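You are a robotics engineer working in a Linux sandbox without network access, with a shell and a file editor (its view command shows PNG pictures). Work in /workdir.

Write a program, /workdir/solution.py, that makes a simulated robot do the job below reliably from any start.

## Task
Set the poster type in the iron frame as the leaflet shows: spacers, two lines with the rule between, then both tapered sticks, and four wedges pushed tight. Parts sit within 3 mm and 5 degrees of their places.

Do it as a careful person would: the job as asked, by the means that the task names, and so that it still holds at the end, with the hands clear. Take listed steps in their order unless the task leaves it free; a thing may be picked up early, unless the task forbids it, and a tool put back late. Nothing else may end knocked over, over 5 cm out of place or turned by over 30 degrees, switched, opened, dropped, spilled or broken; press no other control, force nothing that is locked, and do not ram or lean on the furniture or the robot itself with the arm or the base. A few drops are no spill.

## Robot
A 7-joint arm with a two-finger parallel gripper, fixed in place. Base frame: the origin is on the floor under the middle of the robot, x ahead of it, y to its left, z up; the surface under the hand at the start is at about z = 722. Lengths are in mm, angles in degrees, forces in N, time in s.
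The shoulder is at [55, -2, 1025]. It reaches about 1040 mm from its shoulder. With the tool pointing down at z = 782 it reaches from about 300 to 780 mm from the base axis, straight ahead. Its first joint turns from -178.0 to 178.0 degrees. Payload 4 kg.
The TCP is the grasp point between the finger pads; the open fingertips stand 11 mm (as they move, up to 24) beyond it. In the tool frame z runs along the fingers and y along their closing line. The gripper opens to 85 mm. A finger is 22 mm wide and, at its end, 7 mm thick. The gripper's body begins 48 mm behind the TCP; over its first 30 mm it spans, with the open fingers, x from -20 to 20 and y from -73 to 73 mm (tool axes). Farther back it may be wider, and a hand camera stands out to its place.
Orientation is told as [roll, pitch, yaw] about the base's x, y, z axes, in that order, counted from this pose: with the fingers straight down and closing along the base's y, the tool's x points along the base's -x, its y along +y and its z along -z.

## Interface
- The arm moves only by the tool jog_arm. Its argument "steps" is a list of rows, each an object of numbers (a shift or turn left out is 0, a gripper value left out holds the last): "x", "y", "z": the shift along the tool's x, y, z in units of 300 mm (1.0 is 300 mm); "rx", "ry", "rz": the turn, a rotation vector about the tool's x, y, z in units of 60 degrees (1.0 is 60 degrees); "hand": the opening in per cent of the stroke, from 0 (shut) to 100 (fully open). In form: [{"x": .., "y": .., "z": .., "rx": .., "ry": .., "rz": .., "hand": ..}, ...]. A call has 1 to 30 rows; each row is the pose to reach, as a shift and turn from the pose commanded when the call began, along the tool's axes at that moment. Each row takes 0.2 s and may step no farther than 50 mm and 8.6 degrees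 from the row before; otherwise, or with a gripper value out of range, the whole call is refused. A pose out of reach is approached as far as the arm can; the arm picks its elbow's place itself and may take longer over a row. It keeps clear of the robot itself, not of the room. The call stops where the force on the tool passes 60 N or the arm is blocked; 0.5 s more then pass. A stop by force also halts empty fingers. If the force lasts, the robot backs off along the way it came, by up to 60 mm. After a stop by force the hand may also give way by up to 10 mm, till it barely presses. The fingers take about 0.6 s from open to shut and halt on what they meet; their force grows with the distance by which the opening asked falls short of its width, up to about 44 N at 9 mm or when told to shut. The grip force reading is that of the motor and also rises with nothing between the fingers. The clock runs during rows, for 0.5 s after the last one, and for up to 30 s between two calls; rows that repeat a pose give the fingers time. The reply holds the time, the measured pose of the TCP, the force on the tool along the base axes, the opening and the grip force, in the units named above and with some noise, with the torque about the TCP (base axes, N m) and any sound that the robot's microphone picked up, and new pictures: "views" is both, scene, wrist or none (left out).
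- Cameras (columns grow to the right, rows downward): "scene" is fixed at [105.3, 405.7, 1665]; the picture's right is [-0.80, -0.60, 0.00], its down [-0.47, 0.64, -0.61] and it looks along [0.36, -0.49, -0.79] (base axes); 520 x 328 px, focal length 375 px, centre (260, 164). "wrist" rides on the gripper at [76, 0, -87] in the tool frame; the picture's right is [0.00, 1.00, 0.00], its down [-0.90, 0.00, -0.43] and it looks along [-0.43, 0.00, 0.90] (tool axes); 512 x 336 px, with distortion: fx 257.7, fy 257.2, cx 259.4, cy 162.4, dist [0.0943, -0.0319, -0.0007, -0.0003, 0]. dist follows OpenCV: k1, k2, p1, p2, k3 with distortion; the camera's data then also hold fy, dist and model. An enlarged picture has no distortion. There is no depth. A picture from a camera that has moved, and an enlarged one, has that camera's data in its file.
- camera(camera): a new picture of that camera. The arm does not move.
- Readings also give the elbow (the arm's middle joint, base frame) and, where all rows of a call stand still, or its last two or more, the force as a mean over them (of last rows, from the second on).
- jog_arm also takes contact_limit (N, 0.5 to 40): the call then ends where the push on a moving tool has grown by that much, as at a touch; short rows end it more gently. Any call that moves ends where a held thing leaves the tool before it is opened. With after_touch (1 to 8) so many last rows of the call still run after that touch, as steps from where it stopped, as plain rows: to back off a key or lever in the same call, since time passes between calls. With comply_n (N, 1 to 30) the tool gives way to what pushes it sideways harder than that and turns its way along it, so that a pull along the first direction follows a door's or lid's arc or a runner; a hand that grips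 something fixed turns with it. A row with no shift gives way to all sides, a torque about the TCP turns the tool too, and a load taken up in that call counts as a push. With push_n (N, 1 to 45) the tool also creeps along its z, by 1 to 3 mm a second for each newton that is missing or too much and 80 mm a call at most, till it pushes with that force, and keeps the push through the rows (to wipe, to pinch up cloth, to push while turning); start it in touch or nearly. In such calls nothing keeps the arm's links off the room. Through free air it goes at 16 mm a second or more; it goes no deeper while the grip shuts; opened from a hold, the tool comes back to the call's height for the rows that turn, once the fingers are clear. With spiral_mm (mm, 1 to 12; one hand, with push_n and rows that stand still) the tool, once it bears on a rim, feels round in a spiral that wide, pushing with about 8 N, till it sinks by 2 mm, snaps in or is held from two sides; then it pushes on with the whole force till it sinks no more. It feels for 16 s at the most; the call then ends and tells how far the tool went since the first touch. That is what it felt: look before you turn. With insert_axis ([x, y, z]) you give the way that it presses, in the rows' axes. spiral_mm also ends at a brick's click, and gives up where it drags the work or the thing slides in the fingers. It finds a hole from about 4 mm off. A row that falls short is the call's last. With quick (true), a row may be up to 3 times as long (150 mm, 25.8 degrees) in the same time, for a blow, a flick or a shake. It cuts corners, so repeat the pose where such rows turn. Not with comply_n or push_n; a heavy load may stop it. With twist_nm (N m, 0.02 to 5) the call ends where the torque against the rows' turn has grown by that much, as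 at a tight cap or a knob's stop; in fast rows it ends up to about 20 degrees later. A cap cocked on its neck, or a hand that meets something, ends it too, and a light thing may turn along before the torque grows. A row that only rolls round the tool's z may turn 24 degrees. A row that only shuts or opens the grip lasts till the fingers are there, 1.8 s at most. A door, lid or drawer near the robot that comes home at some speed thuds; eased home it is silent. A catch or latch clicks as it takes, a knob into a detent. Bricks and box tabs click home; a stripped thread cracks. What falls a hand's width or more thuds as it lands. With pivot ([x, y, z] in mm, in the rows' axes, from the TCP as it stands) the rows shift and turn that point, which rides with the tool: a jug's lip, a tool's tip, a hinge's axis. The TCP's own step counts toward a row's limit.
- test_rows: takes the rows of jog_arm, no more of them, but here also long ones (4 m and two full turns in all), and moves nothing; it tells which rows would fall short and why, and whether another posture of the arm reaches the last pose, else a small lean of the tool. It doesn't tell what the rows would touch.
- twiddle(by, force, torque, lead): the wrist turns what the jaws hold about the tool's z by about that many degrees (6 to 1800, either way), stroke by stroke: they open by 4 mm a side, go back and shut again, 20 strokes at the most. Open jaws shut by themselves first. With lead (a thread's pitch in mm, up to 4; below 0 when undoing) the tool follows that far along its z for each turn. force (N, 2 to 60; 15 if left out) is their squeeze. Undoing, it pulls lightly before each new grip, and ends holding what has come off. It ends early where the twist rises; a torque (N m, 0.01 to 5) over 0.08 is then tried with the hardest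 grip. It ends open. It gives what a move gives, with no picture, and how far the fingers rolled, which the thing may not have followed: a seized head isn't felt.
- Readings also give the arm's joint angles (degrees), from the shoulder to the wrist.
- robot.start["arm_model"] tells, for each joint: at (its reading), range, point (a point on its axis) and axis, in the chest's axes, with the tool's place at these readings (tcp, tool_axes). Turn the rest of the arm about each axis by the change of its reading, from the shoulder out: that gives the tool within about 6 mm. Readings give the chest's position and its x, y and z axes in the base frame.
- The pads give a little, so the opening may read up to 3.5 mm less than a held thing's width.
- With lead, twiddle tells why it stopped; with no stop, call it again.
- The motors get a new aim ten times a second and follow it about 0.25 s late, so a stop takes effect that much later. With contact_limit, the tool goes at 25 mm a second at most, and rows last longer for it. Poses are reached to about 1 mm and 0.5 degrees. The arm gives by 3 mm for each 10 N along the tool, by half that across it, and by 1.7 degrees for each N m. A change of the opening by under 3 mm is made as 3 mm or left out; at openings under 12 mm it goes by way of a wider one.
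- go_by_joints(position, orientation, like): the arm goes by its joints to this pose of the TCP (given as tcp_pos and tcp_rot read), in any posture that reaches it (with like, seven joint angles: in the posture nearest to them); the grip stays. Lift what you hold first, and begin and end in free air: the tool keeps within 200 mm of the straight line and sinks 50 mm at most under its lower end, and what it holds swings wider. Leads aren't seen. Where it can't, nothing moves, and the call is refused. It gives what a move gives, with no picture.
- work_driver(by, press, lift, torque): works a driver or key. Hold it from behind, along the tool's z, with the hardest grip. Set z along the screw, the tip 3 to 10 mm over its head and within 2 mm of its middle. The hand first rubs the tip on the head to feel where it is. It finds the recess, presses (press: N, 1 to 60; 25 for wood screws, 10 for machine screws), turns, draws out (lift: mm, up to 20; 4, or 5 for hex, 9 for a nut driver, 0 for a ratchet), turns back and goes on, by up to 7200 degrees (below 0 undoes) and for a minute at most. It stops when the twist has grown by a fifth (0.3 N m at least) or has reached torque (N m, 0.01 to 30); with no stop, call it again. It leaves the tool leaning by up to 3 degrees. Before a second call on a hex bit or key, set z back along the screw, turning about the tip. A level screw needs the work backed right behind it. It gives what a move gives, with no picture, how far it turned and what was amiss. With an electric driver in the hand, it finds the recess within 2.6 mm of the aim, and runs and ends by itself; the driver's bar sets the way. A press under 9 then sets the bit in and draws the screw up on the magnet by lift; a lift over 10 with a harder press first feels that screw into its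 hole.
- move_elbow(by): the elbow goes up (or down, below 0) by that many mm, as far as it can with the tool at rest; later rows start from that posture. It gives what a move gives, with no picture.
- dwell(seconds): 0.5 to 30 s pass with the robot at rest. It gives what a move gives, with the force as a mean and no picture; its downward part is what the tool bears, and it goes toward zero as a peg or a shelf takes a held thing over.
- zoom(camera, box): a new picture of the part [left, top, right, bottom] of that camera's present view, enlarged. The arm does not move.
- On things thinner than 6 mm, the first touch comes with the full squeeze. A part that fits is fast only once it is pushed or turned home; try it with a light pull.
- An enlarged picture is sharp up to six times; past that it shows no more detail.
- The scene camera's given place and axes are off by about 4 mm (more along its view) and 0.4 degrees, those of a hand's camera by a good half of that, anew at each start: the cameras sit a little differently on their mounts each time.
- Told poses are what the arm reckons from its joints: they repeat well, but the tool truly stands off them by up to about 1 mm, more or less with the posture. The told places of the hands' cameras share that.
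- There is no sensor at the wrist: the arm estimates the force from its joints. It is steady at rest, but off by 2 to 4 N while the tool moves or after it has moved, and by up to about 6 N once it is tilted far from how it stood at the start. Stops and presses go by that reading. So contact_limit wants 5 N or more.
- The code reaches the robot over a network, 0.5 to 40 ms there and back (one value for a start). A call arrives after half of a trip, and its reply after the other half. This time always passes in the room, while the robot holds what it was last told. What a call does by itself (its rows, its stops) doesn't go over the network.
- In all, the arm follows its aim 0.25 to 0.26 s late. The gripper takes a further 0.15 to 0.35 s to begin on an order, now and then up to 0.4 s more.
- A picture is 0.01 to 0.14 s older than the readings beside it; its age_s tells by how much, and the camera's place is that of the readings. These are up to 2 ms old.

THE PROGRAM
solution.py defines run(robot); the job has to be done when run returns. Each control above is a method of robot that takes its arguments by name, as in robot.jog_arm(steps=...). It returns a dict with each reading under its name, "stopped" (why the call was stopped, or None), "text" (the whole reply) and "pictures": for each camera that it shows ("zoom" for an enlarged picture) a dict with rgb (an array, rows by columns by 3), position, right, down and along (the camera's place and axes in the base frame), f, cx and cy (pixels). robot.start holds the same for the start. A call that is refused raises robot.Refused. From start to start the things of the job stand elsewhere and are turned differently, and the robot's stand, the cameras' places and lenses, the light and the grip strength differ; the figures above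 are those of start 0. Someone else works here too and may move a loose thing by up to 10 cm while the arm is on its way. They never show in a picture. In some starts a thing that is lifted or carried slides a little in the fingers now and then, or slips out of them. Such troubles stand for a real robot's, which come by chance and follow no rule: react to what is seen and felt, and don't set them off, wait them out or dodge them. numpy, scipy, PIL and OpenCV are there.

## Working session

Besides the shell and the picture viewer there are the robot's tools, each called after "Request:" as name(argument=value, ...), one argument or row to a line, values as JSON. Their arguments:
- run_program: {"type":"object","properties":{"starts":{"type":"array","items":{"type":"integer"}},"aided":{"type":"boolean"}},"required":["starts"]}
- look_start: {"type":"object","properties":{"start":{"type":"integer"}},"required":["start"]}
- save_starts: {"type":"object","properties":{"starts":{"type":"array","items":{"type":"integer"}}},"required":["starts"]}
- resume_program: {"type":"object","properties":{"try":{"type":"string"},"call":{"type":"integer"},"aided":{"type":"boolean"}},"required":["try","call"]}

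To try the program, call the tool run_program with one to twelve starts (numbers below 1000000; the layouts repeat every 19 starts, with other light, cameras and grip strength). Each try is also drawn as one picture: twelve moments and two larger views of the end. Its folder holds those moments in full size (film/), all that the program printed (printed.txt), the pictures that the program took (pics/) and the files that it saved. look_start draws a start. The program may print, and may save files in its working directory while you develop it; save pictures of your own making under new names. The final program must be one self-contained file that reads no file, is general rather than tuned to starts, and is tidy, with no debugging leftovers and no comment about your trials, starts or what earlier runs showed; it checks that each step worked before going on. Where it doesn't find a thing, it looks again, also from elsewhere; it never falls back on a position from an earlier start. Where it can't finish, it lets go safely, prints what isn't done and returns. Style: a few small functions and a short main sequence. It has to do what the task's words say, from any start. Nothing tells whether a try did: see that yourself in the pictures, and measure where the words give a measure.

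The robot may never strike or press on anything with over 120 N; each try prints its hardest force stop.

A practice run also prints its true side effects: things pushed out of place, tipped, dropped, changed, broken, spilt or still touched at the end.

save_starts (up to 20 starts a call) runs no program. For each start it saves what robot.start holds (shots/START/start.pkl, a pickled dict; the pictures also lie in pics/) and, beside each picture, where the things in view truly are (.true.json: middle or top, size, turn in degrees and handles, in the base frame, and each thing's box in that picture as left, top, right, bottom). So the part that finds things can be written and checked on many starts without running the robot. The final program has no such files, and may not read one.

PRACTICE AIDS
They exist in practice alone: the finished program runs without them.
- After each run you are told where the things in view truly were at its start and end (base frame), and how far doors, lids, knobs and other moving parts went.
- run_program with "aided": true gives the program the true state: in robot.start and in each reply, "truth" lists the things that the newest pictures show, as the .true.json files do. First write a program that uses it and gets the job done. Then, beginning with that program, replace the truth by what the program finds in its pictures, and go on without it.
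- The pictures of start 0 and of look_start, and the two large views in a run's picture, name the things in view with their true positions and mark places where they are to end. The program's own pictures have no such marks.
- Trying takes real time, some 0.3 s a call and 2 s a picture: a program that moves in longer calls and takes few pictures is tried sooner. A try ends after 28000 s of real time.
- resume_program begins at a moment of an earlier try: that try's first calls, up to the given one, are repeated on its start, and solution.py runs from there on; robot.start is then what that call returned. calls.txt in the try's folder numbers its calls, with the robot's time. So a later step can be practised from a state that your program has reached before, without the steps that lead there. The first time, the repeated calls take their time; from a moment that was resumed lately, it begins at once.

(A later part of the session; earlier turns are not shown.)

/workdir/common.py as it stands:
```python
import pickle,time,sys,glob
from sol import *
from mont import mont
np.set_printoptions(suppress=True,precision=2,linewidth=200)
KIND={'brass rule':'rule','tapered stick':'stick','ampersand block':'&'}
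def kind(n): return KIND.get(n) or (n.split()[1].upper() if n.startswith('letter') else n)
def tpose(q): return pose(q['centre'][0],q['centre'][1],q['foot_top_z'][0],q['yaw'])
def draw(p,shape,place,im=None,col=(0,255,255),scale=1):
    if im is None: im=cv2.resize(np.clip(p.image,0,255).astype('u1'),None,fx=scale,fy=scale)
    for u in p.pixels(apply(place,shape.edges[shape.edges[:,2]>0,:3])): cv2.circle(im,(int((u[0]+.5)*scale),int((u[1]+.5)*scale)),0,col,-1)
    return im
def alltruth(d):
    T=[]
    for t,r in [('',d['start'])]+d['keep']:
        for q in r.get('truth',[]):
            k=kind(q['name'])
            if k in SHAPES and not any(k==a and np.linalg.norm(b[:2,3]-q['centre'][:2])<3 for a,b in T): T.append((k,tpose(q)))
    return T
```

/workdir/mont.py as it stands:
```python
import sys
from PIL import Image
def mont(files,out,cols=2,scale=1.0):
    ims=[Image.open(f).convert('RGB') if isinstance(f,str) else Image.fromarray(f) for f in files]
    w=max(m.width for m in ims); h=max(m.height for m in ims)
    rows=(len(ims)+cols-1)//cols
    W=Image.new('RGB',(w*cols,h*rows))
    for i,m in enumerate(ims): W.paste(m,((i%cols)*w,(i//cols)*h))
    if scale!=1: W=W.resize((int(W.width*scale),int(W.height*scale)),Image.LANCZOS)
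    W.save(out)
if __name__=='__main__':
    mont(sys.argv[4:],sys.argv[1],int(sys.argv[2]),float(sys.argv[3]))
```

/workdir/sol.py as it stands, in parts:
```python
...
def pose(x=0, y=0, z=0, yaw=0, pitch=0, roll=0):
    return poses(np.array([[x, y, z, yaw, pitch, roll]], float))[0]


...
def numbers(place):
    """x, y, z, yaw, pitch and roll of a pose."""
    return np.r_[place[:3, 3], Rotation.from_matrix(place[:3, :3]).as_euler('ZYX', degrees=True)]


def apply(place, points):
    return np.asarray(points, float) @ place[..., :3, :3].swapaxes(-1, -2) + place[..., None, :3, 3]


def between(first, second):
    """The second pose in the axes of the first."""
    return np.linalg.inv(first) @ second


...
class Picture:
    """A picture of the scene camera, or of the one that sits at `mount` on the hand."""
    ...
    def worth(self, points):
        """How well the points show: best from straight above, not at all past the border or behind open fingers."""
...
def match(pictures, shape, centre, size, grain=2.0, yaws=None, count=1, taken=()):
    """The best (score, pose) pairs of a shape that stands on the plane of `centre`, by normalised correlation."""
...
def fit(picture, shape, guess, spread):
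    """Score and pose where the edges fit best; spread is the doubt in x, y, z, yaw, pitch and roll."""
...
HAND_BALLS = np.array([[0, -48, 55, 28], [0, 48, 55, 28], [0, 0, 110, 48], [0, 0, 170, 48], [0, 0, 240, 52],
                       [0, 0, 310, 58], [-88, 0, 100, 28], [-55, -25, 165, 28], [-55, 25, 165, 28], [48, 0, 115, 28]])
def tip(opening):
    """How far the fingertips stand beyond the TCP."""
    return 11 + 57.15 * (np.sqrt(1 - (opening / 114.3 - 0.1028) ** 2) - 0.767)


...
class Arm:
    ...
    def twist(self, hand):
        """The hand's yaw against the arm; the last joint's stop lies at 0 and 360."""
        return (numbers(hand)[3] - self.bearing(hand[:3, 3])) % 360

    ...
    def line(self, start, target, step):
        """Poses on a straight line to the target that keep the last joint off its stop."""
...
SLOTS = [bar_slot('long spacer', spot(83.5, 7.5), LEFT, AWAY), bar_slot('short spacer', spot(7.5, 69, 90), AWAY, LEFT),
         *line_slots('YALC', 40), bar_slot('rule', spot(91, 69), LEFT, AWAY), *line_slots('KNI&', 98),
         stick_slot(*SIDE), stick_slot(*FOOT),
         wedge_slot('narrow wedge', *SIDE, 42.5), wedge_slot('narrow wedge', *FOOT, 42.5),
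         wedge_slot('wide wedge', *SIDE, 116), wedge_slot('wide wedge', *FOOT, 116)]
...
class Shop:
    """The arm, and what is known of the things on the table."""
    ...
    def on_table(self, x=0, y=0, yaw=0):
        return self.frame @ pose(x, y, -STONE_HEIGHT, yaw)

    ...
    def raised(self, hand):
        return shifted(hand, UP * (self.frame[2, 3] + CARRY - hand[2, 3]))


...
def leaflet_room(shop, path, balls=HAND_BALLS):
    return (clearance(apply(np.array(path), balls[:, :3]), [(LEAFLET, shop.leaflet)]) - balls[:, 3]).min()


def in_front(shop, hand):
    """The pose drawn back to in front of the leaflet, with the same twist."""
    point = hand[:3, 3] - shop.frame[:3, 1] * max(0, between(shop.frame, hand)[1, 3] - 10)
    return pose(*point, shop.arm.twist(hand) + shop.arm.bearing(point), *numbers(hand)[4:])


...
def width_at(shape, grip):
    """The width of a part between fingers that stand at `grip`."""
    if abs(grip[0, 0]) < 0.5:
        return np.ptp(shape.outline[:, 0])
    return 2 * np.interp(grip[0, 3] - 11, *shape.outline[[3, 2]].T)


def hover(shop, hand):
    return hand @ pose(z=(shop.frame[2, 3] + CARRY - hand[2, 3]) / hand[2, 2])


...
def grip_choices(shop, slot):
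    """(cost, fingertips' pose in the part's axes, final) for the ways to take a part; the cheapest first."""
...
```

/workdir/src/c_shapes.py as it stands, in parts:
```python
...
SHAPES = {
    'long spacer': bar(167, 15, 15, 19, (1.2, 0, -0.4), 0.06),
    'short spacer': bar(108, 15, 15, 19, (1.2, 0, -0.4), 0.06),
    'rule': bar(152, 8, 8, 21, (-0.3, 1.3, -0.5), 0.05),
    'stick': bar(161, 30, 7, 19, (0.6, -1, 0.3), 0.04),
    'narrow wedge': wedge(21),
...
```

```bash
cd /workdir && sed -n '/> tighten/,$p' runs/013_start41/log.txt | sed -E 's/miss.*(stic\[.*stic\[.*)/miss \1/' | cut -c1-190
```

```text
> tighten 
  > pinch  [ -16.2 -461.1 -745.8  -45.     0.     0. ] 1
    #452 t=787 jog_15  [  96.5   48.6   72.2 -179.9    0.2    0.2] F [-0.08, 1.17, -0.41] w 74.7 0.0 j3 34.9 j7 -62.6 e 1284 
    #453 t=788 jog_3  [  96.2   47.7   44.4 -179.9   -0.1   -0.1] F [0.46, 0.11, -0.5] w 75.3 0.0 j3 33.5 j7 -61.3 e 1272 
    #454 t=789 jog_2  [  96.2   47.8   44.5 -179.9   -0.1   -0.1] F [0.3, -0.2, 0.3] w 75.3 0.1 j3 33.5 j7 -61.3 e 1272 
    #455 t=791 jog_7 6 [ 96.2  48.3  32.4 179.6   0.2   0.2] F [0.39, 0.71, 0.03] w 74.7 0.0 j3 33.3 j7 -61.9 e 1266 
    #456 t=792 jog_3  [ 96.2  48.2  32.7 179.6   0.2   0.3] F [0.31, 0.68, 0.44] w 61.7 4.9 j3 33.3 j7 -62.0 e 1266 
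    #457 t=794 jog_3  [ 96.7  48.8  32.8 179.6   0.2   0.3] F [0.41, 1.31, -0.12] w 67.3 0.1 j3 33.3 j7 -62.0 e 1264 
    #458 t=795 jog_4  [  96.2   48.3   72.  -179.9   -0.1   -0.1] F [-1.81, 1.0, -0.82] w 67.3 0.0 j3 34.1 j7 -62.5 e 1286 
  > inspect  [  47.5 -489.4 -635.8  -45.     0.     0. ] [11,13,15]
    #459 t=798 jog_14  [ 86.9  15.6 109.7 -90.1   0.1   0.1] F [-0.06, 0.17, -0.18] w 85.2 0.0 j3 12.4 j7 12.5 e 1340 
    #460 pic 71
  < inspect [55.6 69.  62.9]
    miss stic[ 0.3  0.2 -0. ] stic[-2.   0.5  0.5] narr[ 0.1  0.5 -0.4] narr[1.2 0.7 0. ] wide[ 0.  -3.2 -0.1] wide[ 1.3  0.7 -0.3]
  > pinch  [ -47.3 -663.4 -745.8   45.     0.     0. ] -1
    #461 t=801 jog_7  [-70.4 -74.9  72.4 -89.9   0.2  -0.1] F [0.89, -0.22, -1.22] w 75.3 0.2 j3 12.1 j7 -3.8 e 1362 
    #462 t=802 jog_3  [-69.7 -74.3  44.  -89.9  -0.2   0.3] F [-0.28, 0.02, -1.16] w 75.3 0.0 j3 11.3 j7 -3.5 e 1347 
    #463 t=803 jog_2  [-69.8 -74.5  44.7 -89.9  -0.2  -0.4] F [-0.4, 0.3, -1.1] w 75.3 0.1 j3 10.7 j7 -2.7 e 1348 
    #464 t=805 jog_7 6 [-70.1 -74.3  32.3 -89.9   0.2  -0.1] F [-0.25, 1.26, 0.06] w 75.3 0.1 j3 10.6 j7 -3.0 e 1341 
    #465 t=806 jog_3  [-70.2 -74.1  32.6 -90.2   0.2   0. ] F [-0.45, 1.61, 0.52] w 61.1 4.0 j3 10.7 j7 -3.3 e 1341 
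    #466 t=808 jog_3  [-70.1 -74.1  32.6 -90.2   0.2  -0.1] F [-0.55, 1.6, 0.15] w 67.6 0.0 j3 10.7 j7 -3.3 e 1341 
    #467 t=809 jog_4  [-70.2 -74.3  72.  -89.7   0.    0.2] F [-0.14, -0.03, -0.22] w 67.6 0.1 j3 13.3 j7 -3.2 e 1361 
  > inspect  [  16.3 -635.1 -635.8   45.     0.     0. ] [12,14,16]
    #468 t=812 jog_14  [-37.9 -64.9 110.4  -0.2   0.    0.1] F [-0.34, 1.79, -0.84] w 85.2 0.0 j3 -11.9 j7 72.3 e 1375 
    #469 pic 72
  < inspect [57.1 69.2 64.6]
    miss stic[ 0.3  0.2 -0. ] stic[-0.3 -0.2 -0. ] narr[ 0.1  0.5 -0.4] narr[-1.1 -0.   0.1] wide[ 0.  -3.2 -0.1] wide[ 1.6 -0.2  0. ]
  > drive  15
    #470 t=816 jog_15  [ 90.2 -73.6  71.4 -90.1  -0.2   0. ] F [0.88, 0.72, -0.16] w 0.0 20.0 j3 12.2 j7 16.4 e 1363 
    #471 t=817 jog_3  [ 90.4 -73.4  50.1 -90.1  -0.2   0. ] F [-0.36, 0.32, -1.52] w 0.0 20.1 j3 11.4 j7 16.9 e 1354 
    #472 t=819 jog_7 6 [ 90.4 -72.7  37.6 -90.1   0.4   0. ] F [0.72, 0.12, -0.88] w 0.0 20.1 j3 10.7 j7 17.4 e 1349 
    #473 t=820 jog_2  [ 90.4 -70.   37.6 -90.    0.4   0. ] F [1.3, -0.2, 0.0] w 0.0 19.9 j3 10.8 j7 17.3 e 1348 
    #474 t=821 jog_2  [ 90.7 -67.   37.8 -90.1   0.4   0. ] F [-1.1, -0.4, 0.1] w 0.0 19.6 j3 10.8 j7 17.2 e 1347 
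    #475 t=822 jog_2  [ 90.7 -66.3  37.8 -90.1   0.3   0. ] F [-2.3, -1.1, 0.0] w 0.0 20.1 j3 10.8 j7 17.1 e 1346 
    #476 t=823 jog_2  [ 90.7 -64.7  37.9 -90.1   0.4   0. ] F [-1.8, -0.7, -0.4] w 0.0 19.8 j3 10.8 j7 17.1 e 1346 
    #477 t=824 jog_2  [ 90.2 -72.6  37.8 -90.    0.5   0. ] F [0.6, 0.5, -1.2] w 0.0 20.1 j3 10.6 j7 17.3 e 1349 
    #478 t=825 jog_4  [ 90.4 -72.7  71.8 -90.    0.5   0. ] F [-0.09, 1.54, -1.58] w 0.0 20.3 j3 11.6 j7 16.2 e 1366 
  > inspect  [  47.5 -489.4 -635.8  -45.     0.     0. ] [11,13,15]
    #479 t=826 jog_5  [ 86.6  15.9 109.8 -90.1  -0.2   0. ] F [0.35, 1.13, -1.01] w 85.2 0.1 j3 13.6 j7 13.4 e 1339 
    #480 pic 73
  < inspect [55.6 69.5 60.8]
    miss stic[ 0.2  2.2 -0.1] stic[-0.3 -0.2 -0. ] narr[ 0.   0.8 -0.7] narr[-1.1 -0.   0.1] wide[0.2 2.2 0.5] wide[ 1.6 -0.2  0. ]
  > drive  16
    #481 t=830 jog_15  [  50.5  -68.8   71.8 -179.7    0.     0.1] F [-0.36, 1.36, -0.44] w 0.0 19.9 j3 36.0 j7 -60.0 e 1347 
    #482 t=831 jog_3  [ 49.8 -68.8  49.7 179.8   0.    0.1] F [-0.44, 1.07, -1.03] w 0.0 19.7 j3 34.3 j7 -58.9 e 1336 
    #483 t=833 jog_7 6 [ 49.6 -68.6  37.5 179.8   0.    0. ] F [-0.94, 0.71, -0.48] w 0.0 19.6 j3 33.2 j7 -58.1 e 1329 
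    #484 t=834 jog_2  [  46.   -68.5   37.8 -179.7    0.     0. ] F [-0.3, 0.3, -0.3] w 0.0 19.8 j3 33.1 j7 -58.2 e 1329 
    #485 t=835 jog_2  [  43.9  -68.7   37.8 -179.7    0.1    0.1] F [1.2, -2.4, -0.6] w 0.0 20.0 j3 33.2 j7 -58.6 e 1329 
    #486 t=836 jog_2  [  43.8  -68.5   37.9 -179.7    0.2    0. ] F [1.9, -2.8, -0.4] w 0.0 19.7 j3 33.2 j7 -58.6 e 1329 
    #487 t=837 jog_2  [  43.7  -68.5   37.9 -179.7    0.2    0. ] F [1.8, -2.7, -0.3] w 0.0 19.8 j3 33.2 j7 -58.7 e 1329 
    #488 t=838 jog_2  [  43.3  -68.5   38.  -179.7    0.3    0. ] F [2.8, -4.1, -0.2] w 0.0 20.3 j3 33.3 j7 -58.9 e 1330 
    #489 t=839 jog_2  [  49.1  -68.6   38.  -179.7    0.     0. ] F [0.2, 0.9, -0.2] w 0.0 19.7 j3 33.0 j7 -57.9 e 1331 
    #490 t=840 jog_4  [  49.4  -68.8   71.9 -179.7    0.     0. ] F [0.11, -0.84, -1.05] w 0.0 20.3 j3 35.5 j7 -60.4 e 1347 
  > inspect  [  16.3 -635.1 -635.8   45.     0.     0. ] [12,14,16]
    #491 t=845 jog_20  [-23.3 -64.7 103.9 -29.9   0.    0.2] F [0.6, 1.3, -0.9] w 85.2 0.1 j3 -3.6 j7 49.7 e 1376 
    #492 t=846 jog_6  [-37.6 -65.2 109.6  -0.3   0.1   0.1] F [0.76, 0.45, -0.75] w 85.2 0.0 j3 -12.5 j7 72.0 e 1375 
    #493 pic 74
  < inspect [58.2 69.3 64.7]
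    miss stic[ 0.2  2.2 -0.1] stic[-0.6 -0.2  0. ] narr[ 0.   0.8 -0.7] narr[-1.1  0.   0.4] wide[0.2 2.2 0.5] wide[-1.7 -0.2 -0.1]
  > inspect 
    #494 t=850 jog_15  [ -0.4  15.2 169.8 -89.9  -0.1   0.2] F [0.45, 0.06, -2.1] w 85.2 0.1 j3 11.3 j7 1.6 e 1359 
    #495 pic 75
  < inspect [73.6 50.5 75.5 76.5 78.2 79.2 36.5 70.5 75.3 76.2 75.5 49.6 48.1 63.2 57.5 58.7 63.8]
    miss stic[ 0.4  1.9 -0.2] stic[-0.1  0.2  0.3] narr[ 0.3  0.2 -1.1] narr[-0.8 -0.1 -0.4] wide[ 0.5  2.8 -0.5] wide[-1.5 -0.2 -0.4]
```

```bash
cd /workdir && sed -n '/> set_part  15/,/> tighten/p' runs/013_start38/log.txt | sed -E 's/miss.*(stic\[.*stic\[.*)/miss \1/' | grep -vE "^\s+[<>] (take|approach)" | cut -c1-170 | sed -n '10,60p'; sed -n '/> tighten/,$p' runs/013_start52/log.txt | sed -E 's/miss.*(stic\[.*stic\[.*)/miss \1/' | grep -E "miss|w 6[0-3]"| cut -c1-190
```

```text
    #466 t=816 jog_7  [ 93.5 -46.5  72.1 176.1  -0.3  -0.2] F [0.71, -0.2, -0.45] w 42.1 42.7 j3 12.5 j7 -52.2 e 1354 
    > check_hold  wide wedge
      #467 pic 89
    < check_hold [0.52,0.52,[ 1.5 -0.  -2.1 -0.2  0.  -0.5]]
    #468 t=818 jog_3  [ 94.3 -45.9  64.2 176.1   0.    0.2] F [1.52, -1.74, -0.65] w 42.1 42.5 j3 12.6 j7 -52.4 e 1349 
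    #469 t=819 jog_2  [ 94.4 -45.5  63.1 176.1   0.    0.2] F [1.2, -1.8, -0.8] w 42.1 43.1 j3 12.6 j7 -52.4 e 1349 
    #470 t=821 jog_7 6 [ 94.3 -47.1  49.2 175.6   0.4  -0.2] F [-0.4, 0.6, -1.73] w 42.1 42.4 j3 12.5 j7 -52.4 e 1343 
    #471 t=822 jog_7 6 [ 89.7 -47.   49.4 175.5   0.5  -0.5] F [-0.5, -2.1, -1.1] w 42.1 42.3 j3 12.5 j7 -52.7 e 1345 stopped in row 5: TOUCH
    #472 t=824 jog_7 6 [ 90.1 -46.9  35.2 175.5   0.2  -0.2] F [-1.75, -3.5, -0.24] w 42.1 43.1 j3 12.1 j7 -52.3 e 1337 
    #473 t=826 jog_6 6 [ 91.2 -36.8  35.3 175.4   0.3   0. ] F [-2.08, -5.25, 0.4] w 42.1 42.9 j3 12.4 j7 -53.1 e 1332 
    #474 t=828 jog_3  [ 91.3 -36.8  35.3 175.4   0.3   0. ] F [-0.32, -1.78, -0.09] w 46.8 0.1 j3 12.4 j7 -53.1 e 1332 
    #475 t=829 jog_4  [ 89.9 -36.1  71.7 175.4   0.3   0. ] F [0.06, -0.69, 0.4] w 46.8 0.0 j3 13.6 j7 -54.1 e 1350 
  < put_in [ 89.6 -36.7   0.   85.4   0.    0. ]
  > inspect 
    #476 t=833 jog_15  [ -0.6  14.4 170.4 -89.9   0.3   0.1] F [0.2, 0.13, -0.84] w 85.0 0.1 j3 -10.7 j7 12.6 e 1383 
    #477 pic 90
  < inspect [72.5 49.6 74.9 75.3 77.1 78.5 33.9 70.1 74.4 75.3 74.5 47.5 44.4 61.  57.1 56.8]
    miss stic[ 0.3  2.  -0.4] stic[-2.   0.2  0.4] narr[-0.2 -2.6 -1.2] narr[1.6 0.4 0.4] wide[-0.3 -1.4 -0.2]
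> set_part  16
      #478 t=838 jog_18  [ 235.3 -150.1   70.9  158.3   -0.1   -0.1] F [1.2, -1.8, -1.92] w 85.0 0.0 j3 17.6 j7 -45.9 e 1344 
      #479 pic 91
    #480 t=840 jog_3  [ 235.4 -151.4   35.2  158.3   -0.1    0. ] F [-0.09, 0.03, -0.52] w 56.6 0.0 j3 16.4 j7 -44.5 e 1327 
    #481 t=840 jog_2  [ 236.3 -150.8   35.1  158.3   -0.1   -0.1] F [0.0, -0.2, 0.0] w 56.6 0.1 j3 16.4 j7 -44.5 e 1325 
    #482 t=843 jog_10 6 [ 235.  -150.6   11.6  158.3    0.2    0.3] F [-0.19, 0.55, -1.64] w 56.6 0.0 j3 16.0 j7 -44.4 e 1312 
    #483 t=845 jog_3  [ 235.  -150.6   11.8  158.3    0.3    0.3] F [-0.31, 0.7, -1.55] w 42.1 43.2 j3 16.0 j7 -44.4 e 1312 
    #484 t=847 jog_6  [ 235.4 -150.6   71.6  158.3    0.3    0.3] F [-0.04, -0.72, -1.56] w 42.1 42.3 j3 18.4 j7 -46.1 e 1343 
  > put_in  wide wedge
    #485 t=851 jog_18  [ 24.4 -71.4  72.8 -86.3   0.1  -0.2] F [0.3, 0.0, -1.34] w 42.1 42.6 j3 -13.6 j7 17.7 e 1374 
    > check_hold  wide wedge
      #486 pic 92
    < check_hold [0.46,0.47,[ 1.6 -0.1 -1.6  0.   0.   1.9]]
    #487 t=852 jog_3  [ 24.1 -72.9  64.2 -85.8   0.1  -0.2] F [0.43, 0.72, -1.22] w 42.1 42.5 j3 -13.3 j7 17.8 e 1371 
    #488 t=853 jog_2  [ 24.2 -71.4  63.8 -85.8  -0.4   0.1] F [-0.2, 0.7, -1.1] w 42.1 42.8 j3 -12.9 j7 17.2 e 1370 
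    #489 t=855 jog_7 6 [ 24.  -72.7  50.3 -85.8   0.3   0.2] F [-0.24, -0.89, -0.29] w 42.1 43.0 j3 -12.4 j7 16.9 e 1364 
    #490 t=856 jog_7 6 [ 25.1 -68.4  50.5 -85.9   0.1   0.1] F [-2.0, -0.5, -1.5] w 42.1 43.0 j3 -12.3 j7 16.8 e 1363 stopped in row 5: TOUCH
    #491 t=858 jog_8 6 [ 24.1 -68.3  36.  -86.    0.2   0.3] F [-4.21, -1.11, 2.62] w 42.1 42.4 j3 -11.5 j7 16.2 e 1354 
    #492 t=860 jog_6 6 [ 16.2 -69.6  35.8 -86.    0.1   0.3] F [-5.68, -3.17, 2.75] w 42.1 42.3 j3 -11.3 j7 15.2 e 1357 
    #493 t=862 jog_3  [ 16.2 -69.7  35.8 -86.    0.2   0.2] F [-1.6, 0.11, -0.6] w 46.8 0.1 j3 -11.4 j7 15.3 e 1357 
    #494 t=863 jog_4  [ 14.  -67.7  71.3 -85.9   0.2   0.2] F [-0.21, 0.67, -0.98] w 46.8 0.1 j3 -12.9 j7 16.3 e 1374 
  < put_in [  16.3  -67.7    0.  -176.     0.     0. ]
  > inspect 
    #495 t=865 jog_6  [  0.2  14.5 170.2 -90.    0.2  -0.2] F [0.15, -0.51, 0.17] w 85.0 0.0 j3 -13.4 j7 11.5 e 1381 
    #496 pic 93
  < inspect [71.7 51.1 73.1 73.6 75.4 77.  31.6 67.9 72.6 73.6 72.6 46.  45.4 59.6 55.3 55.3 61.2]
    miss stic[ 0.3  1.8 -0.4] stic[-2.1  0.1  0.5] narr[-0.2 -2.7 -1.5] narr[1.5 0.3 0.3] wide[-0.3 -1.5 -0.8] wide[3.1 0.7 0.3]
> tighten 
    #472 t=809 jog_3  [  95.6   48.3   32.6 -180.     0.1    0. ] F [-0.88, -1.28, 0.45] w 61.1 5.6 j3 9.6 j7 -70.6 e 1238 
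    miss stic[ 0.3  0.1 -0. ] stic[-2.   0.2  0.1] narr[ 0.1  1.2 -0.4] narr[ 2.   0.8 -0.4] wide[-0.1 -3.2 -0.1] wide[2.4 1.  0. ]
    #481 t=822 jog_3  [-70.1 -74.1  33.  -90.2   0.1   0. ] F [-0.8, -0.11, 0.07] w 60.8 3.8 j3 -9.7 j7 -10.0 e 1325 
    miss stic[ 0.3  0.1 -0. ] stic[ 2.  -0.4 -0.1] narr[ 0.1  1.2 -0.4] narr[-1.4 -0.1  0.2] wide[-0.1 -3.2 -0.1] wide[ 2.3 -0.4 -0.3]
    miss stic[ 0.3  0.7 -0.1] stic[ 2.  -0.4 -0.1] narr[ 0.1  1.2 -0.5] narr[-1.4 -0.1  0.2] wide[0.2 1.8 0.7] wide[ 2.3 -0.4 -0.3]
    miss stic[ 0.3  0.7 -0.1] stic[-0.2 -0.2 -0. ] narr[ 0.1  1.2 -0.5] narr[-1.2  0.2  0. ] wide[0.2 1.8 0.7] wide[-1.9 -0.2 -0.2]
    miss stic[0.4 0.6 0.1] stic[0.7 0.4 0.1] narr[ 0.4  0.6 -0.6] narr[-0.5  0.2 -0.8] wide[0.6 1.4 0.1] wide[-1.6 -0.   0. ]
```

```bash
cd /workdir && for s in 38 54; do echo == $s; grep -B4 -E "! approach" runs/013_start$s/log.txt | cut -c1-150; grep loose runs/013_start$s/log.txt | cut -c1-700; done
```

```text
== 38
      miss long[ 1.3 -0.2 -0. ] shor[ 0.1 -1.2 -0. ] Y[ 0.  -0.5 -0.4] A[ 0.1 -0.2  0. ] L[ 0.1 -0.3 -0.2] C[ 0.2 -0.2  0.1]
> set_part  6
  > take  rule
    > approach  rule
    ! approach Mishap('it was not found where it can be taken')
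--
      miss long[ 1.2 -0.2 -0. ] shor[ 0.1 -1.  -0. ] Y[ 0.   0.2 -0.5] A[ 0.1  0.3 -0.3] L[0.2 0.2 0.3] C[0.3 0.  0.6] rule[ 0.2 -0.4 -0. ]
> set_part  7
  > take  K
    > approach  K
    ! approach Mishap('it was not found where it can be taken')
--
    loose stick[ 242.   -65.2 -172.4] stick[280.1   7.6 -10.1] wide wedge[ 173.7 -190.8   81.5] wide wedge[ 237.  -151.    67.7] narrow wedge[ 303.8 -
> set_part  7
  > take  K
    > approach  K
    ! approach Mishap('it was not found where it can be taken')
  loose stick[279.1   7.6  -9.8] stick[ 238.9  -65.5 -172.5] wide wedge[ 173.9 -190.6   82. ] wide wedge[ 236.5 -150.7   68.7] narrow wedge[392.3 -33.2  82.8] narrow wedge[ 303.4 -151.3   78. ] &[-359.1  235.   -15.4] N[-476.9   60.5  119.2] K[-198.8  274.5  130.1] C[-327.4   42.5   -0.2] A[-274.2 -119.6  -46.7] Y[-210.8  -14.8 -123.6] L[ 102.7 -215.6   74.2] I[-285.2 -226.2   46.5] long spacer[240.7 132.2 175.6] short spacer[ -24.3 -145.7    2.3] leaflet [ 68. 206. -24.  -4.   0.   0.]
    loose stick[280.3   7.5 -10.2] stick[ 241.7  -64.9 -172.3] wide wedge[ 174.1 -190.7   81.5] wide wedge[ 236.6 -150.8   68. ] narrow wedge[ 303.5 -151.2   77.4] narrow wedge[392.1 -33.1  82.8] N[-476.6   60.8  119.3] I[-285.2 -225.6   46.6] rule[304.5  60.1   1.1] leaflet [ 66. 206. -24.  -4.   0.   0.]
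    loose stick[ 242.   -65.2 -172.4] stick[280.1   7.6 -10.1] wide wedge[ 173.7 -190.8   81.5] wide wedge[ 237.  -151.    67.7] narrow wedge[ 303.8 -151.5   77. ] narrow wedge[392.  -33.1  82.7] N[-476.8   60.7  119.5] I[-284.8 -225.2   46.6] leaflet [ 66. 206. -24.  -4.   0.   0.]
    loose stick[279.1   7.4 -10. ] stick[ 238.2  -65.6 -172.5] wide wedge[ 173.4 -190.8   81.8] wide wedge[ 236.2 -150.9   68.3] narrow wedge[392.1 -33.5  82. ] narrow wedge[ 303.  -151.5   77.5] &[-359.3  235.   -15.5] N[-477.3   61.1  119.3] K[-199.   274.1  130. ] I[-285.4 -225.7   46.6] leaflet [ 68. 206. -24.  -4.   0.   0.]
== 54
      miss long[ 0.3 -0.2  0. ] shor[ 0.1 -0.9 -0. ]
> set_part  2
  > take  Y
    > approach  Y
    ! approach Mishap('it was not found where it can be taken')
--
    loose stick[289.4  10.   10.8] stick[262.2 -61.2 178.1] wide wedge[ 261.9 -185.6   89.9] wide wedge[ 172.5 -181.5   46.2] narrow wedge[ 306.6 -144
> set_part  2
  > take  Y
    > approach  Y
    ! approach Mishap('it was not found where it can be taken')
--
    loose stick[262.7 -61.7 177.6] stick[290.7  10.6  11.2] wide wedge[ 173.6 -182.1   46.6] wide wedge[ 262.9 -185.3   91.2] narrow wedge[ 306.6 -144
> set_part  2
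  > take  Y
    > approach  Y
    ! approach Mishap('it was not found where it can be taken')
  loose stick[262.7 -61.6 177.8] stick[290.8  10.9  11.1] wide wedge[ 173.9 -182.    46.8] wide wedge[ 263.3 -185.1   90.9] narrow wedge[ 306.5 -143.5   93.2] narrow wedge[ 382.9 -192.1   65.3] &[-359.   150.5 -173.7] N[-443.7 -178.8   16.4] K[-371.2  -15.5  -87.8] C[-287.4   48.7 -176.5] A[-199.   -20.   -38.7] Y[-269.6  242.6  106.5] L[-378.6 -104.1  142.8] I[-220.  -143.7  117.9] rule[268.   64.1   0.7] long spacer[269.3 108.  172.7] short spacer[-116.  -198.3  144.4] leaflet [ 16. 160. -24.  -3.   0.   0.]
    loose stick[289.4  10.   10.8] stick[262.2 -61.2 178.1] wide wedge[ 261.9 -185.6   89.9] wide wedge[ 172.5 -181.5   46.2] narrow wedge[ 306.6 -144.    91.8] narrow wedge[ 382.2 -192.4   63.3] &[-359.8  150.5 -173.9] N[-443.9 -179.3   16.5] K[-371.7  -15.6  -87.7] C[-288.    48.8 -176.3] A[-199.2  -20.7  -38.8] Y[-270.3  241.8  106.2] L[-379.  -104.2  143.2] I[-220.4 -144.8  117.8] rule[264.9  62.1   0.4] leaflet [ 12. 160. -24.  -3.   0.   0.]
    loose stick[262.7 -61.7 177.6] stick[290.7  10.6  11.2] wide wedge[ 173.6 -182.1   46.6] wide wedge[ 262.9 -185.3   91.2] narrow wedge[ 306.6 -144.    93.6] narrow wedge[ 383.1 -192.5   65.1] &[-359.4  150.3 -173.5] N[-443.3 -179.5   17. ] K[-371.4  -15.8  -87.7] C[-287.7   48.6 -176.4] A[-199.2  -20.6  -39.1] Y[-269.8  241.9  106.3] L[-378.8 -104.4  142.8] I[-220.4 -144.4  118.4] rule[267.9  63.9   0.2] leaflet [ 16. 160. -24.  -3.   0.   0.]
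    loose stick[262.3 -60.9 178.3] stick[289.5  10.   10.8] wide wedge[ 262.  -185.5   90.1] wide wedge[ 172.4 -181.8   46.2] narrow wedge[ 306.7 -144.2   92.6] narrow wedge[ 382.3 -192.2   63.6] &[-359.5  150.4 -173.9] N[-443.5 -179.4   16.3] K[-371.4  -15.7  -88.1] C[-287.8   48.5 -175.9] A[-199.3  -20.3  -38.7] Y[-270.1  241.7  106.5] L[-378.9 -104.3  143.3] I[-220.4 -144.2  117.8] rule[264.8  62.2   0.5] leaflet [ 12. 160. -24.  -3.   0.   0.]
```

```bash
cd /workdir && cat >> common.py <<'E'
def load(run): return pickle.load(open(f'runs/{run}/keep.pkl','rb'))
def pic_of(d,i): p=d['pics'][i]; return Picture(p['data'],p['hand'],d['mount'])
class FakeArm(Arm):
    def __init__(s,hand=None): s.shoulder=np.array([60.,0,1024.7]); s.hand=hand
def shop_of(d,i):
    p=d['pics'][i]; sh=Shop.__new__(Shop); sh.arm=FakeArm(p['hand']); sh.frame=d['frame']; sh.leaflet=p['leaflet'] if p['leaflet'] is not None else d['leaflet']
    sh.loose=list(p['loose']); sh.placed=dict(p['placed']); sh.load=None; return sh
E
python - <<'E'
from common import *
d=load('013_start38'); F=d['frame']; sh=shop_of(d,20)
pics=[pic_of(d,i) for i in range(11,18)]
print([p['stack'] for p in d['pics'][10:19]])
for like,place in match(pics,SHAPES['rule'],sh.on_table(-40,40),(1140,600),count=4): 
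    p=max(pics,key=lambda p:p.worth(apply(place,SHAPES['rule'].corners)).mean())
    print(like,numbers(between(F,place)),fit(p,SHAPES['rule'],place,(9.6,4,0,1.6))[0])
ims=[]
for i in (15,16,17): ims.append(d['pics'][i]['data']['rgb'])
d=load('013_start54'); F=d['frame']; sh=shop_of(d,24)
ims+=[d['pics'][i]['data']['rgb'] for i in (11,12,13)]
mont(ims,'v/a.png',3)
place=[p for k,p in sh.loose if k=='Y'][0]; slot=SLOTS[2]; arm=sh.arm
print(place[:3,3],np.hypot(*(place[:2,3]-arm.shoulder[:2])))
for cost,tips,final in grip_choices(sh,slot):
    width=width_at(SHAPES['Y'],tips); hand=place@tips@pose(z=tip(width)); above=hover(sh,hand)
    r=list(map(arm.reaches,(hand,above,sh.raised(hand))))
    if any(r):
        ways=[hand,above]+arm.line(sh.raised(hand),in_front(sh,sh.raised(hand)),20)
        print(round(cost,1),numbers(tips)[3:5],r,round(arm.twist(hand)),round(leaflet_room(sh,ways)),round(leaflet_room(sh,ways[:2])),round((apply(hand,HAND_BALLS[:,:3])[:,2]-HAND_BALLS[:,3]).min()-place[2,3]-20))
E
```

```text
[['measure_frame'], ['survey'], ['survey'], ['survey'], ['survey'], ['survey'], ['survey'], ['survey'], ['set_part', 'take', 'approach']]
0.7905020117759705 [136.   6. -24.  90.   0.   0.] 0.45152685
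0.7839871048927307 [136. -20. -24.  90.   0.   0.] 0.45921615
0.6863436102867126 [ -24. -112.  -24.    0.    0.    0.] 0.42508408
0.6844726204872131 [  18. -112.  -24.    0.    0.    0.] 0.39086935
[451.45 758.05 721.19] 853.1534553314642
26.7 [180.  20.] [np.False_, np.True_, np.False_] 179 -11 -11 31
28.3 [180.  25.] [np.True_, np.True_, np.True_] 179 -6 -6 30
30.0 [180.  30.] [np.True_, np.True_, np.True_] 179 -7 -6 27
31.7 [180.  35.] [np.True_, np.True_, np.True_] 179 -8 -8 25
33.3 [180.  40.] [np.True_, np.True_, np.True_] 179 -10 -10 21
35.0 [180.  45.] [np.True_, np.True_, np.True_] 179 -12 -12 18
36.7 [180.  50.] [np.True_, np.True_, np.True_] 179 -13 -13 13
```

View /workdir/v/a.png

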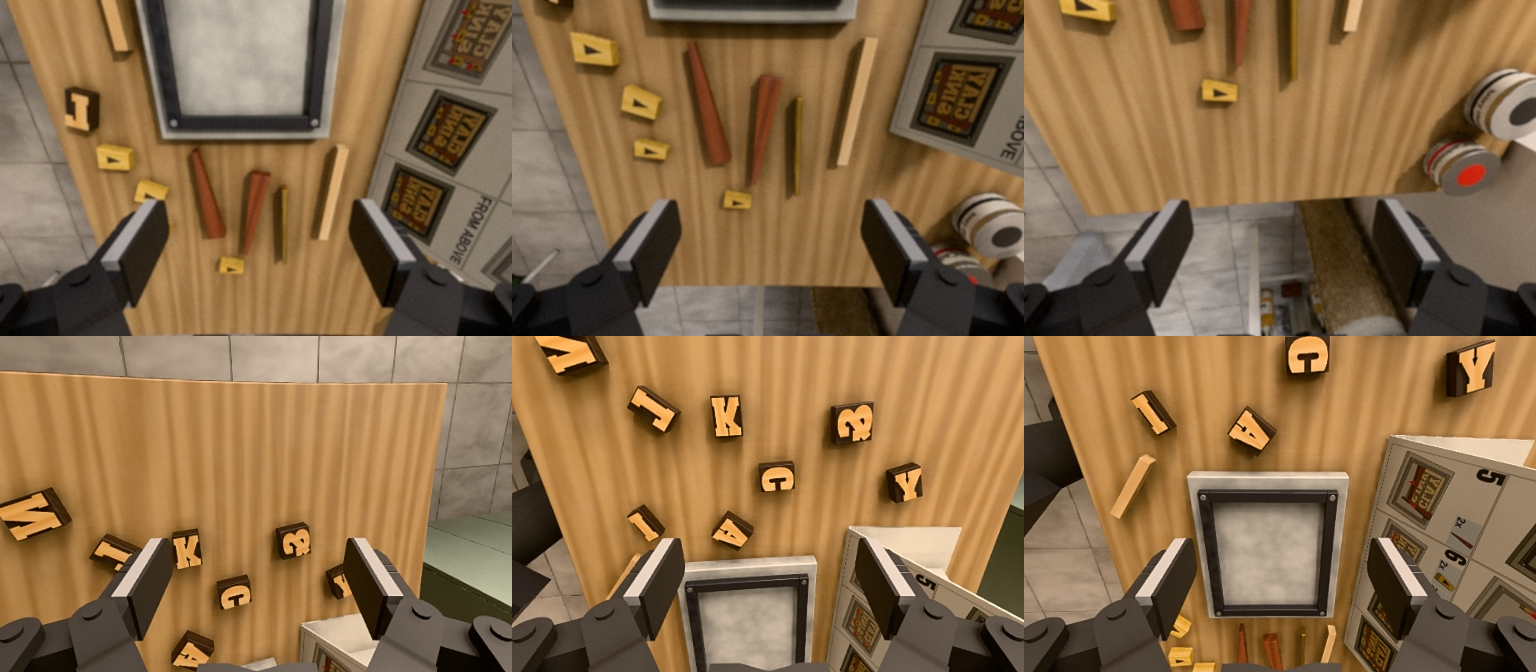

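```bash
cd /workdir && ls && wc -l src/* && cat build.sh && cat src/a_head.py src/b_geometry.py src/d_vision.py
```

```text
F.pkl
base.py
build.sh
cal.pkl
common.py
exp1.py
geo.py
glyph_mean.pkl
glyph_views.pkl
mont.py
pics
runs
shots
sol.py
solution.py
src
src_v1
start0
t_cal.py
t_cal2.py
t_col.py
t_dbg.py
t_frame.py
t_glyph.py
t_hold.py
t_hover.py
t_insp.py
t_leaf.py
t_match.py
t_ov.py
t_plan.py
t_reach.py
t_rule.py
t_snap.py
v
   14 src/a_head.py
   58 src/b_geometry.py
   79 src/c_shapes.py
  127 src/d_vision.py
  118 src/e_arm.py
   65 src/f_plan.py
  492 src/g_job.py
   62 src/z_debug.py
 1015 total
#!/bin/bash
cat src/[a-y]_*.py > sol.py
cat sol.py src/z_debug.py > solution.py
python -c "import solution"
"""Sets the poster type in the iron frame and locks it with the sticks and wedges.

Lengths are in mm and angles in degrees. A pose is a 4 x 4 matrix in the base frame. A part's pose is that of the
middle of its foot. The hand's pose has z up along the fingers and y along their closing line; its camera sits at -x.
"""
import itertools
from dataclasses import dataclass

import cv2
import numpy as np
from scipy.optimize import least_squares
from scipy.spatial import ConvexHull
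from scipy.spatial.transform import Rotation


# ---------------------------------------------------------------- geometry

def pose(x=0, y=0, z=0, yaw=0, pitch=0, roll=0):
    return poses(np.array([[x, y, z, yaw, pitch, roll]], float))[0]


def poses(rows):
    result = np.tile(np.eye(4), (len(rows), 1, 1))
    result[:, :3, :3] = Rotation.from_euler('ZYX', rows[:, 3:], degrees=True).as_matrix()
    result[:, :3, 3] = rows[:, :3]
    return result


def numbers(place):
    """x, y, z, yaw, pitch and roll of a pose."""
    return np.r_[place[:3, 3], Rotation.from_matrix(place[:3, :3]).as_euler('ZYX', degrees=True)]


def apply(place, points):
    return np.asarray(points, float) @ place[..., :3, :3].swapaxes(-1, -2) + place[..., None, :3, 3]


def between(first, second):
    """The second pose in the axes of the first."""
    return np.linalg.inv(first) @ second


def taper(length, wide, narrow):
    """Outline along x, with the narrow end at +x."""
    return np.array([[-length, -wide], [length, -narrow], [length, narrow], [-length, wide]]) / 2


def box(length, width):
    return taper(length, width, width)


def circle(radius, x=0, y=0):
    angles = np.radians(np.arange(0, 360, 15))
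    return np.c_[x + radius * np.cos(angles), y + radius * np.sin(angles)]


def rim(outline, z, gap=2.0, least=1):
    """Points along an outline at height z, each with the normal to the right of its way."""
    rows = []
    for start, way in zip(outline, np.roll(outline, -1, 0) - outline):
        length = np.linalg.norm(way)
        count = max(least, round(length / gap))
        rows += [[*start + way * (i + 1) / (count + 1), z, way[1] / length, -way[0] / length, 0] for i in range(count)]
    return rows


def clearance(points, things):
    """Distance of each point from the nearest of the (shape, pose) pairs; under 0 inside one."""
    gaps = [(apply(np.linalg.inv(place), points) @ shape.faces[:, :3].T + shape.faces[:, 3]).max(-1)
            for shape, place in things]
    return np.min(gaps + [np.full(np.shape(points)[:-1], 1e3)], 0)


# ---------------------------------------------------------------- seeing

def told_place(data):
    return np.r_[np.column_stack([data[key] for key in ('right', 'down', 'along', 'position')]), [[0, 0, 0, 1]]]


class Picture:
    """A picture of the scene camera, or of the one that sits at `mount` on the hand."""

    def __init__(self, data, hand=None, mount=None):
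        self.hand = hand
        self.place = told_place(data) if hand is None else hand @ mount
        self.lens = np.zeros(5) if data.get('dist') is None else data['dist']
        self.focal = np.array([data['f'], data.get('fy') or data['f']])
        self.centre = np.array([data['cx'], data['cy']]) - 0.5
        self.image = cv2.GaussianBlur(data['rgb'].astype(np.float32), (0, 0), 0.6)

    def slopes(self, points):
        local = (points - self.place[:3, 3]) @ self.place[:3, :3]
        return np.clip(local[..., :2] / np.maximum(local[..., 2:], 1), -1.2, 1.2)

    def pixels(self, points):
        x, y = np.moveaxis(self.slopes(points), -1, 0)
        k1, k2, p1, p2, k3 = self.lens
        r2 = x * x + y * y
        gain = 1 + r2 * (k1 + r2 * (k2 + r2 * k3))
        bent = [x * gain + 2 * p1 * x * y + p2 * (r2 + 2 * x * x), y * gain + 2 * p2 * x * y + p1 * (r2 + 2 * y * y)]
        return (np.stack(bent, -1) * self.focal + self.centre).astype(np.float32)

    def colours(self, points):
        return cv2.remap(self.image, self.pixels(points), None, cv2.INTER_CUBIC, borderMode=cv2.BORDER_REPLICATE)

    def worth(self, points):
        """How well the points show: best from straight above, not at all past the border or behind open fingers."""
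        pixels = self.pixels(points)
        inside = np.minimum(pixels, self.image.shape[1::-1] - pixels).min(-1) / 25
        if self.hand is not None:
            x, y = np.moveaxis(self.slopes(points), -1, 0)
            inside = np.minimum(inside, np.maximum(0.3 - abs(x), 0.12 + 0.8 * np.maximum(abs(x) - 0.47, 0) - y) * 12)
        sight = self.place[:3, 3] - points
        return np.clip(inside, 0, 1) * (sight[..., 2] / np.linalg.norm(sight, axis=-1)) ** 8


def top_view(pictures, centre, size, grain):
    """The pictures laid onto the level plane of a pose: the cells' places, their log colours and which were seen."""
    x, y = np.meshgrid(*[np.arange(-side / 2, side / 2 + grain, grain) for side in size])
    points = apply(centre, np.dstack([x, y, 0 * x]))
    weights = [picture.worth(points)[..., None] + 1e-9 for picture in pictures]
    colours = sum(w * picture.colours(points) for w, picture in zip(weights, pictures)) / sum(weights)
    return points, np.log(np.maximum(colours, 0) + 20).astype(np.float32), sum(weights)[..., 0] > 1e-5


def stencil(shape, yaw, grain):
    """The shape's shades, turned by yaw, and the share of each cell that it covers."""
    half = int(np.linalg.norm(shape.patches[0][0][0], axis=1).max() / grain) + 1
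    layers = np.zeros((8 * half + 4, 8 * half + 4, 2), np.float32)
    for outlines, shade in shape.patches:
        corners = [(outline @ pose(yaw=yaw)[:2, :2].T / grain + half) * 4 + 1.5 for outline in outlines]
        cv2.fillPoly(layers, [np.int32(c * 16) for c in corners], (shade, 1), shift=4)
    shades, cover = cv2.split(cv2.resize(layers, (2 * half + 1,) * 2, interpolation=cv2.INTER_AREA))
    return shades / np.maximum(cover, 1e-6), cover / cover.sum()


def match(pictures, shape, centre, size, grain=2.0, yaws=None, count=1, taken=()):
    """The best (score, pose) pairs of a shape that stands on the plane of `centre`, by normalised correlation."""
    half = len(stencil(shape, 0, grain)[0]) // 2
    points, colours, seen = top_view(pictures, centre @ pose(z=shape.height), np.add(size, 2 * half * grain), grain)
    seen[:half] = seen[-half:] = seen[:, :half] = seen[:, -half:] = False
    image = colours @ np.float32(shape.channel)
    image -= image.mean()
    best, best_yaw = np.zeros(image.shape), np.zeros(image.shape)
    for yaw in shape.yaws if yaws is None else yaws:
        shades, cover = stencil(shape, yaw, grain)
        shades -= (shades * cover).sum()
        shades /= np.sqrt((shades ** 2 * cover).sum())
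        variance = cv2.filter2D(image ** 2, -1, cover) - cv2.filter2D(image, -1, cover) ** 2
        score = seen * cv2.filter2D(image, -1, shades * cover) / np.sqrt(abs(variance) + shape.faint ** 2)
        best_yaw[score > best] = yaw
        best = np.maximum(best, score)
    best[clearance(points - [0, 0, shape.height], taken) < 6] = 0
    found = []
    for _ in range(count):
        cell = np.unravel_index(best.argmax(), best.shape)
        found.append((best[cell], pose(*points[cell][:2], centre[2, 3], numbers(centre)[3] + best_yaw[cell])))
        best[np.linalg.norm(points - points[cell], axis=-1) < 25] = 0
    return found


def edge_scores(picture, shape, places, reach):
    """Mean contrast across the shape's edges, for each of the poses."""
    points, normals, signed = shape.edges[:, :3], shape.edges[:, 3:6], shape.edges[:, 6]
    eye = apply(np.linalg.inv(places[0]), [picture.place[:3, 3]])
    shown = (points[:, 2] > 0) | (((eye - points) * normals).sum(1) > 12)
    points, normals, signed = points[shown], normals[shown], signed[shown]
    step = (picture.colours(apply(places, points - reach * normals))
            - picture.colours(apply(places, points + reach * normals)))
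    contrast = np.where(signed, step[..., 0], np.sqrt((step ** 2).mean(-1)))
    return (contrast / (abs(contrast) + 30)).mean(-1)


def fit(picture, shape, guess, spread):
    """Score and pose where the edges fit best; spread is the doubt in x, y, z, yaw, pitch and roll."""
    random = np.random.default_rng(0)
    pixel = np.linalg.norm(picture.place[:3, 3] - guess[:3, 3]) / picture.focal[0]
    spread = np.r_[spread, np.zeros(6 - len(spread))]
    trials = random.uniform(-1, 1, (900, 6)) * spread
    for scale in 0.7 ** np.arange(9):
        scores = edge_scores(picture, shape, guess @ poses(trials), max(pixel, 1.5 * scale))
        leaders = trials[np.argsort(-scores)[:20]]
        mixes = leaders[random.integers(20, size=(3, 300))]
        trials = np.r_[leaders, mixes[0] + 0.5 * (mixes[1] - mixes[2]) + random.normal(0, 0.1 * scale, (300, 6)) * spread]
    return scores.max(), guess @ pose(*leaders[0])


def calibrate(sightings, mount, frame):
    """The hand camera's true mount and the frame's pose, from (picture, rivet, point where it seemed to be)."""
    def errors(values):
        rivets, misses = apply(frame @ pose(*values[6:8], 0, values[8]), RIVETS), []
        for picture, rivet, point in sightings:
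            local = apply(np.linalg.inv(picture.hand @ mount @ pose(*values[:6])), [rivets[rivet]])[0]
            misses += list(local[:2] - picture.slopes(point) * local[2])
        return np.r_[misses, 0.05 * values[:6]]

    result = least_squares(errors, np.zeros(9), loss='soft_l1', f_scale=0.4)
    return mount @ pose(*result.x[:6]), frame @ pose(*result.x[6:8], 0, result.x[8]), np.sqrt(np.mean(result.fun ** 2))
```

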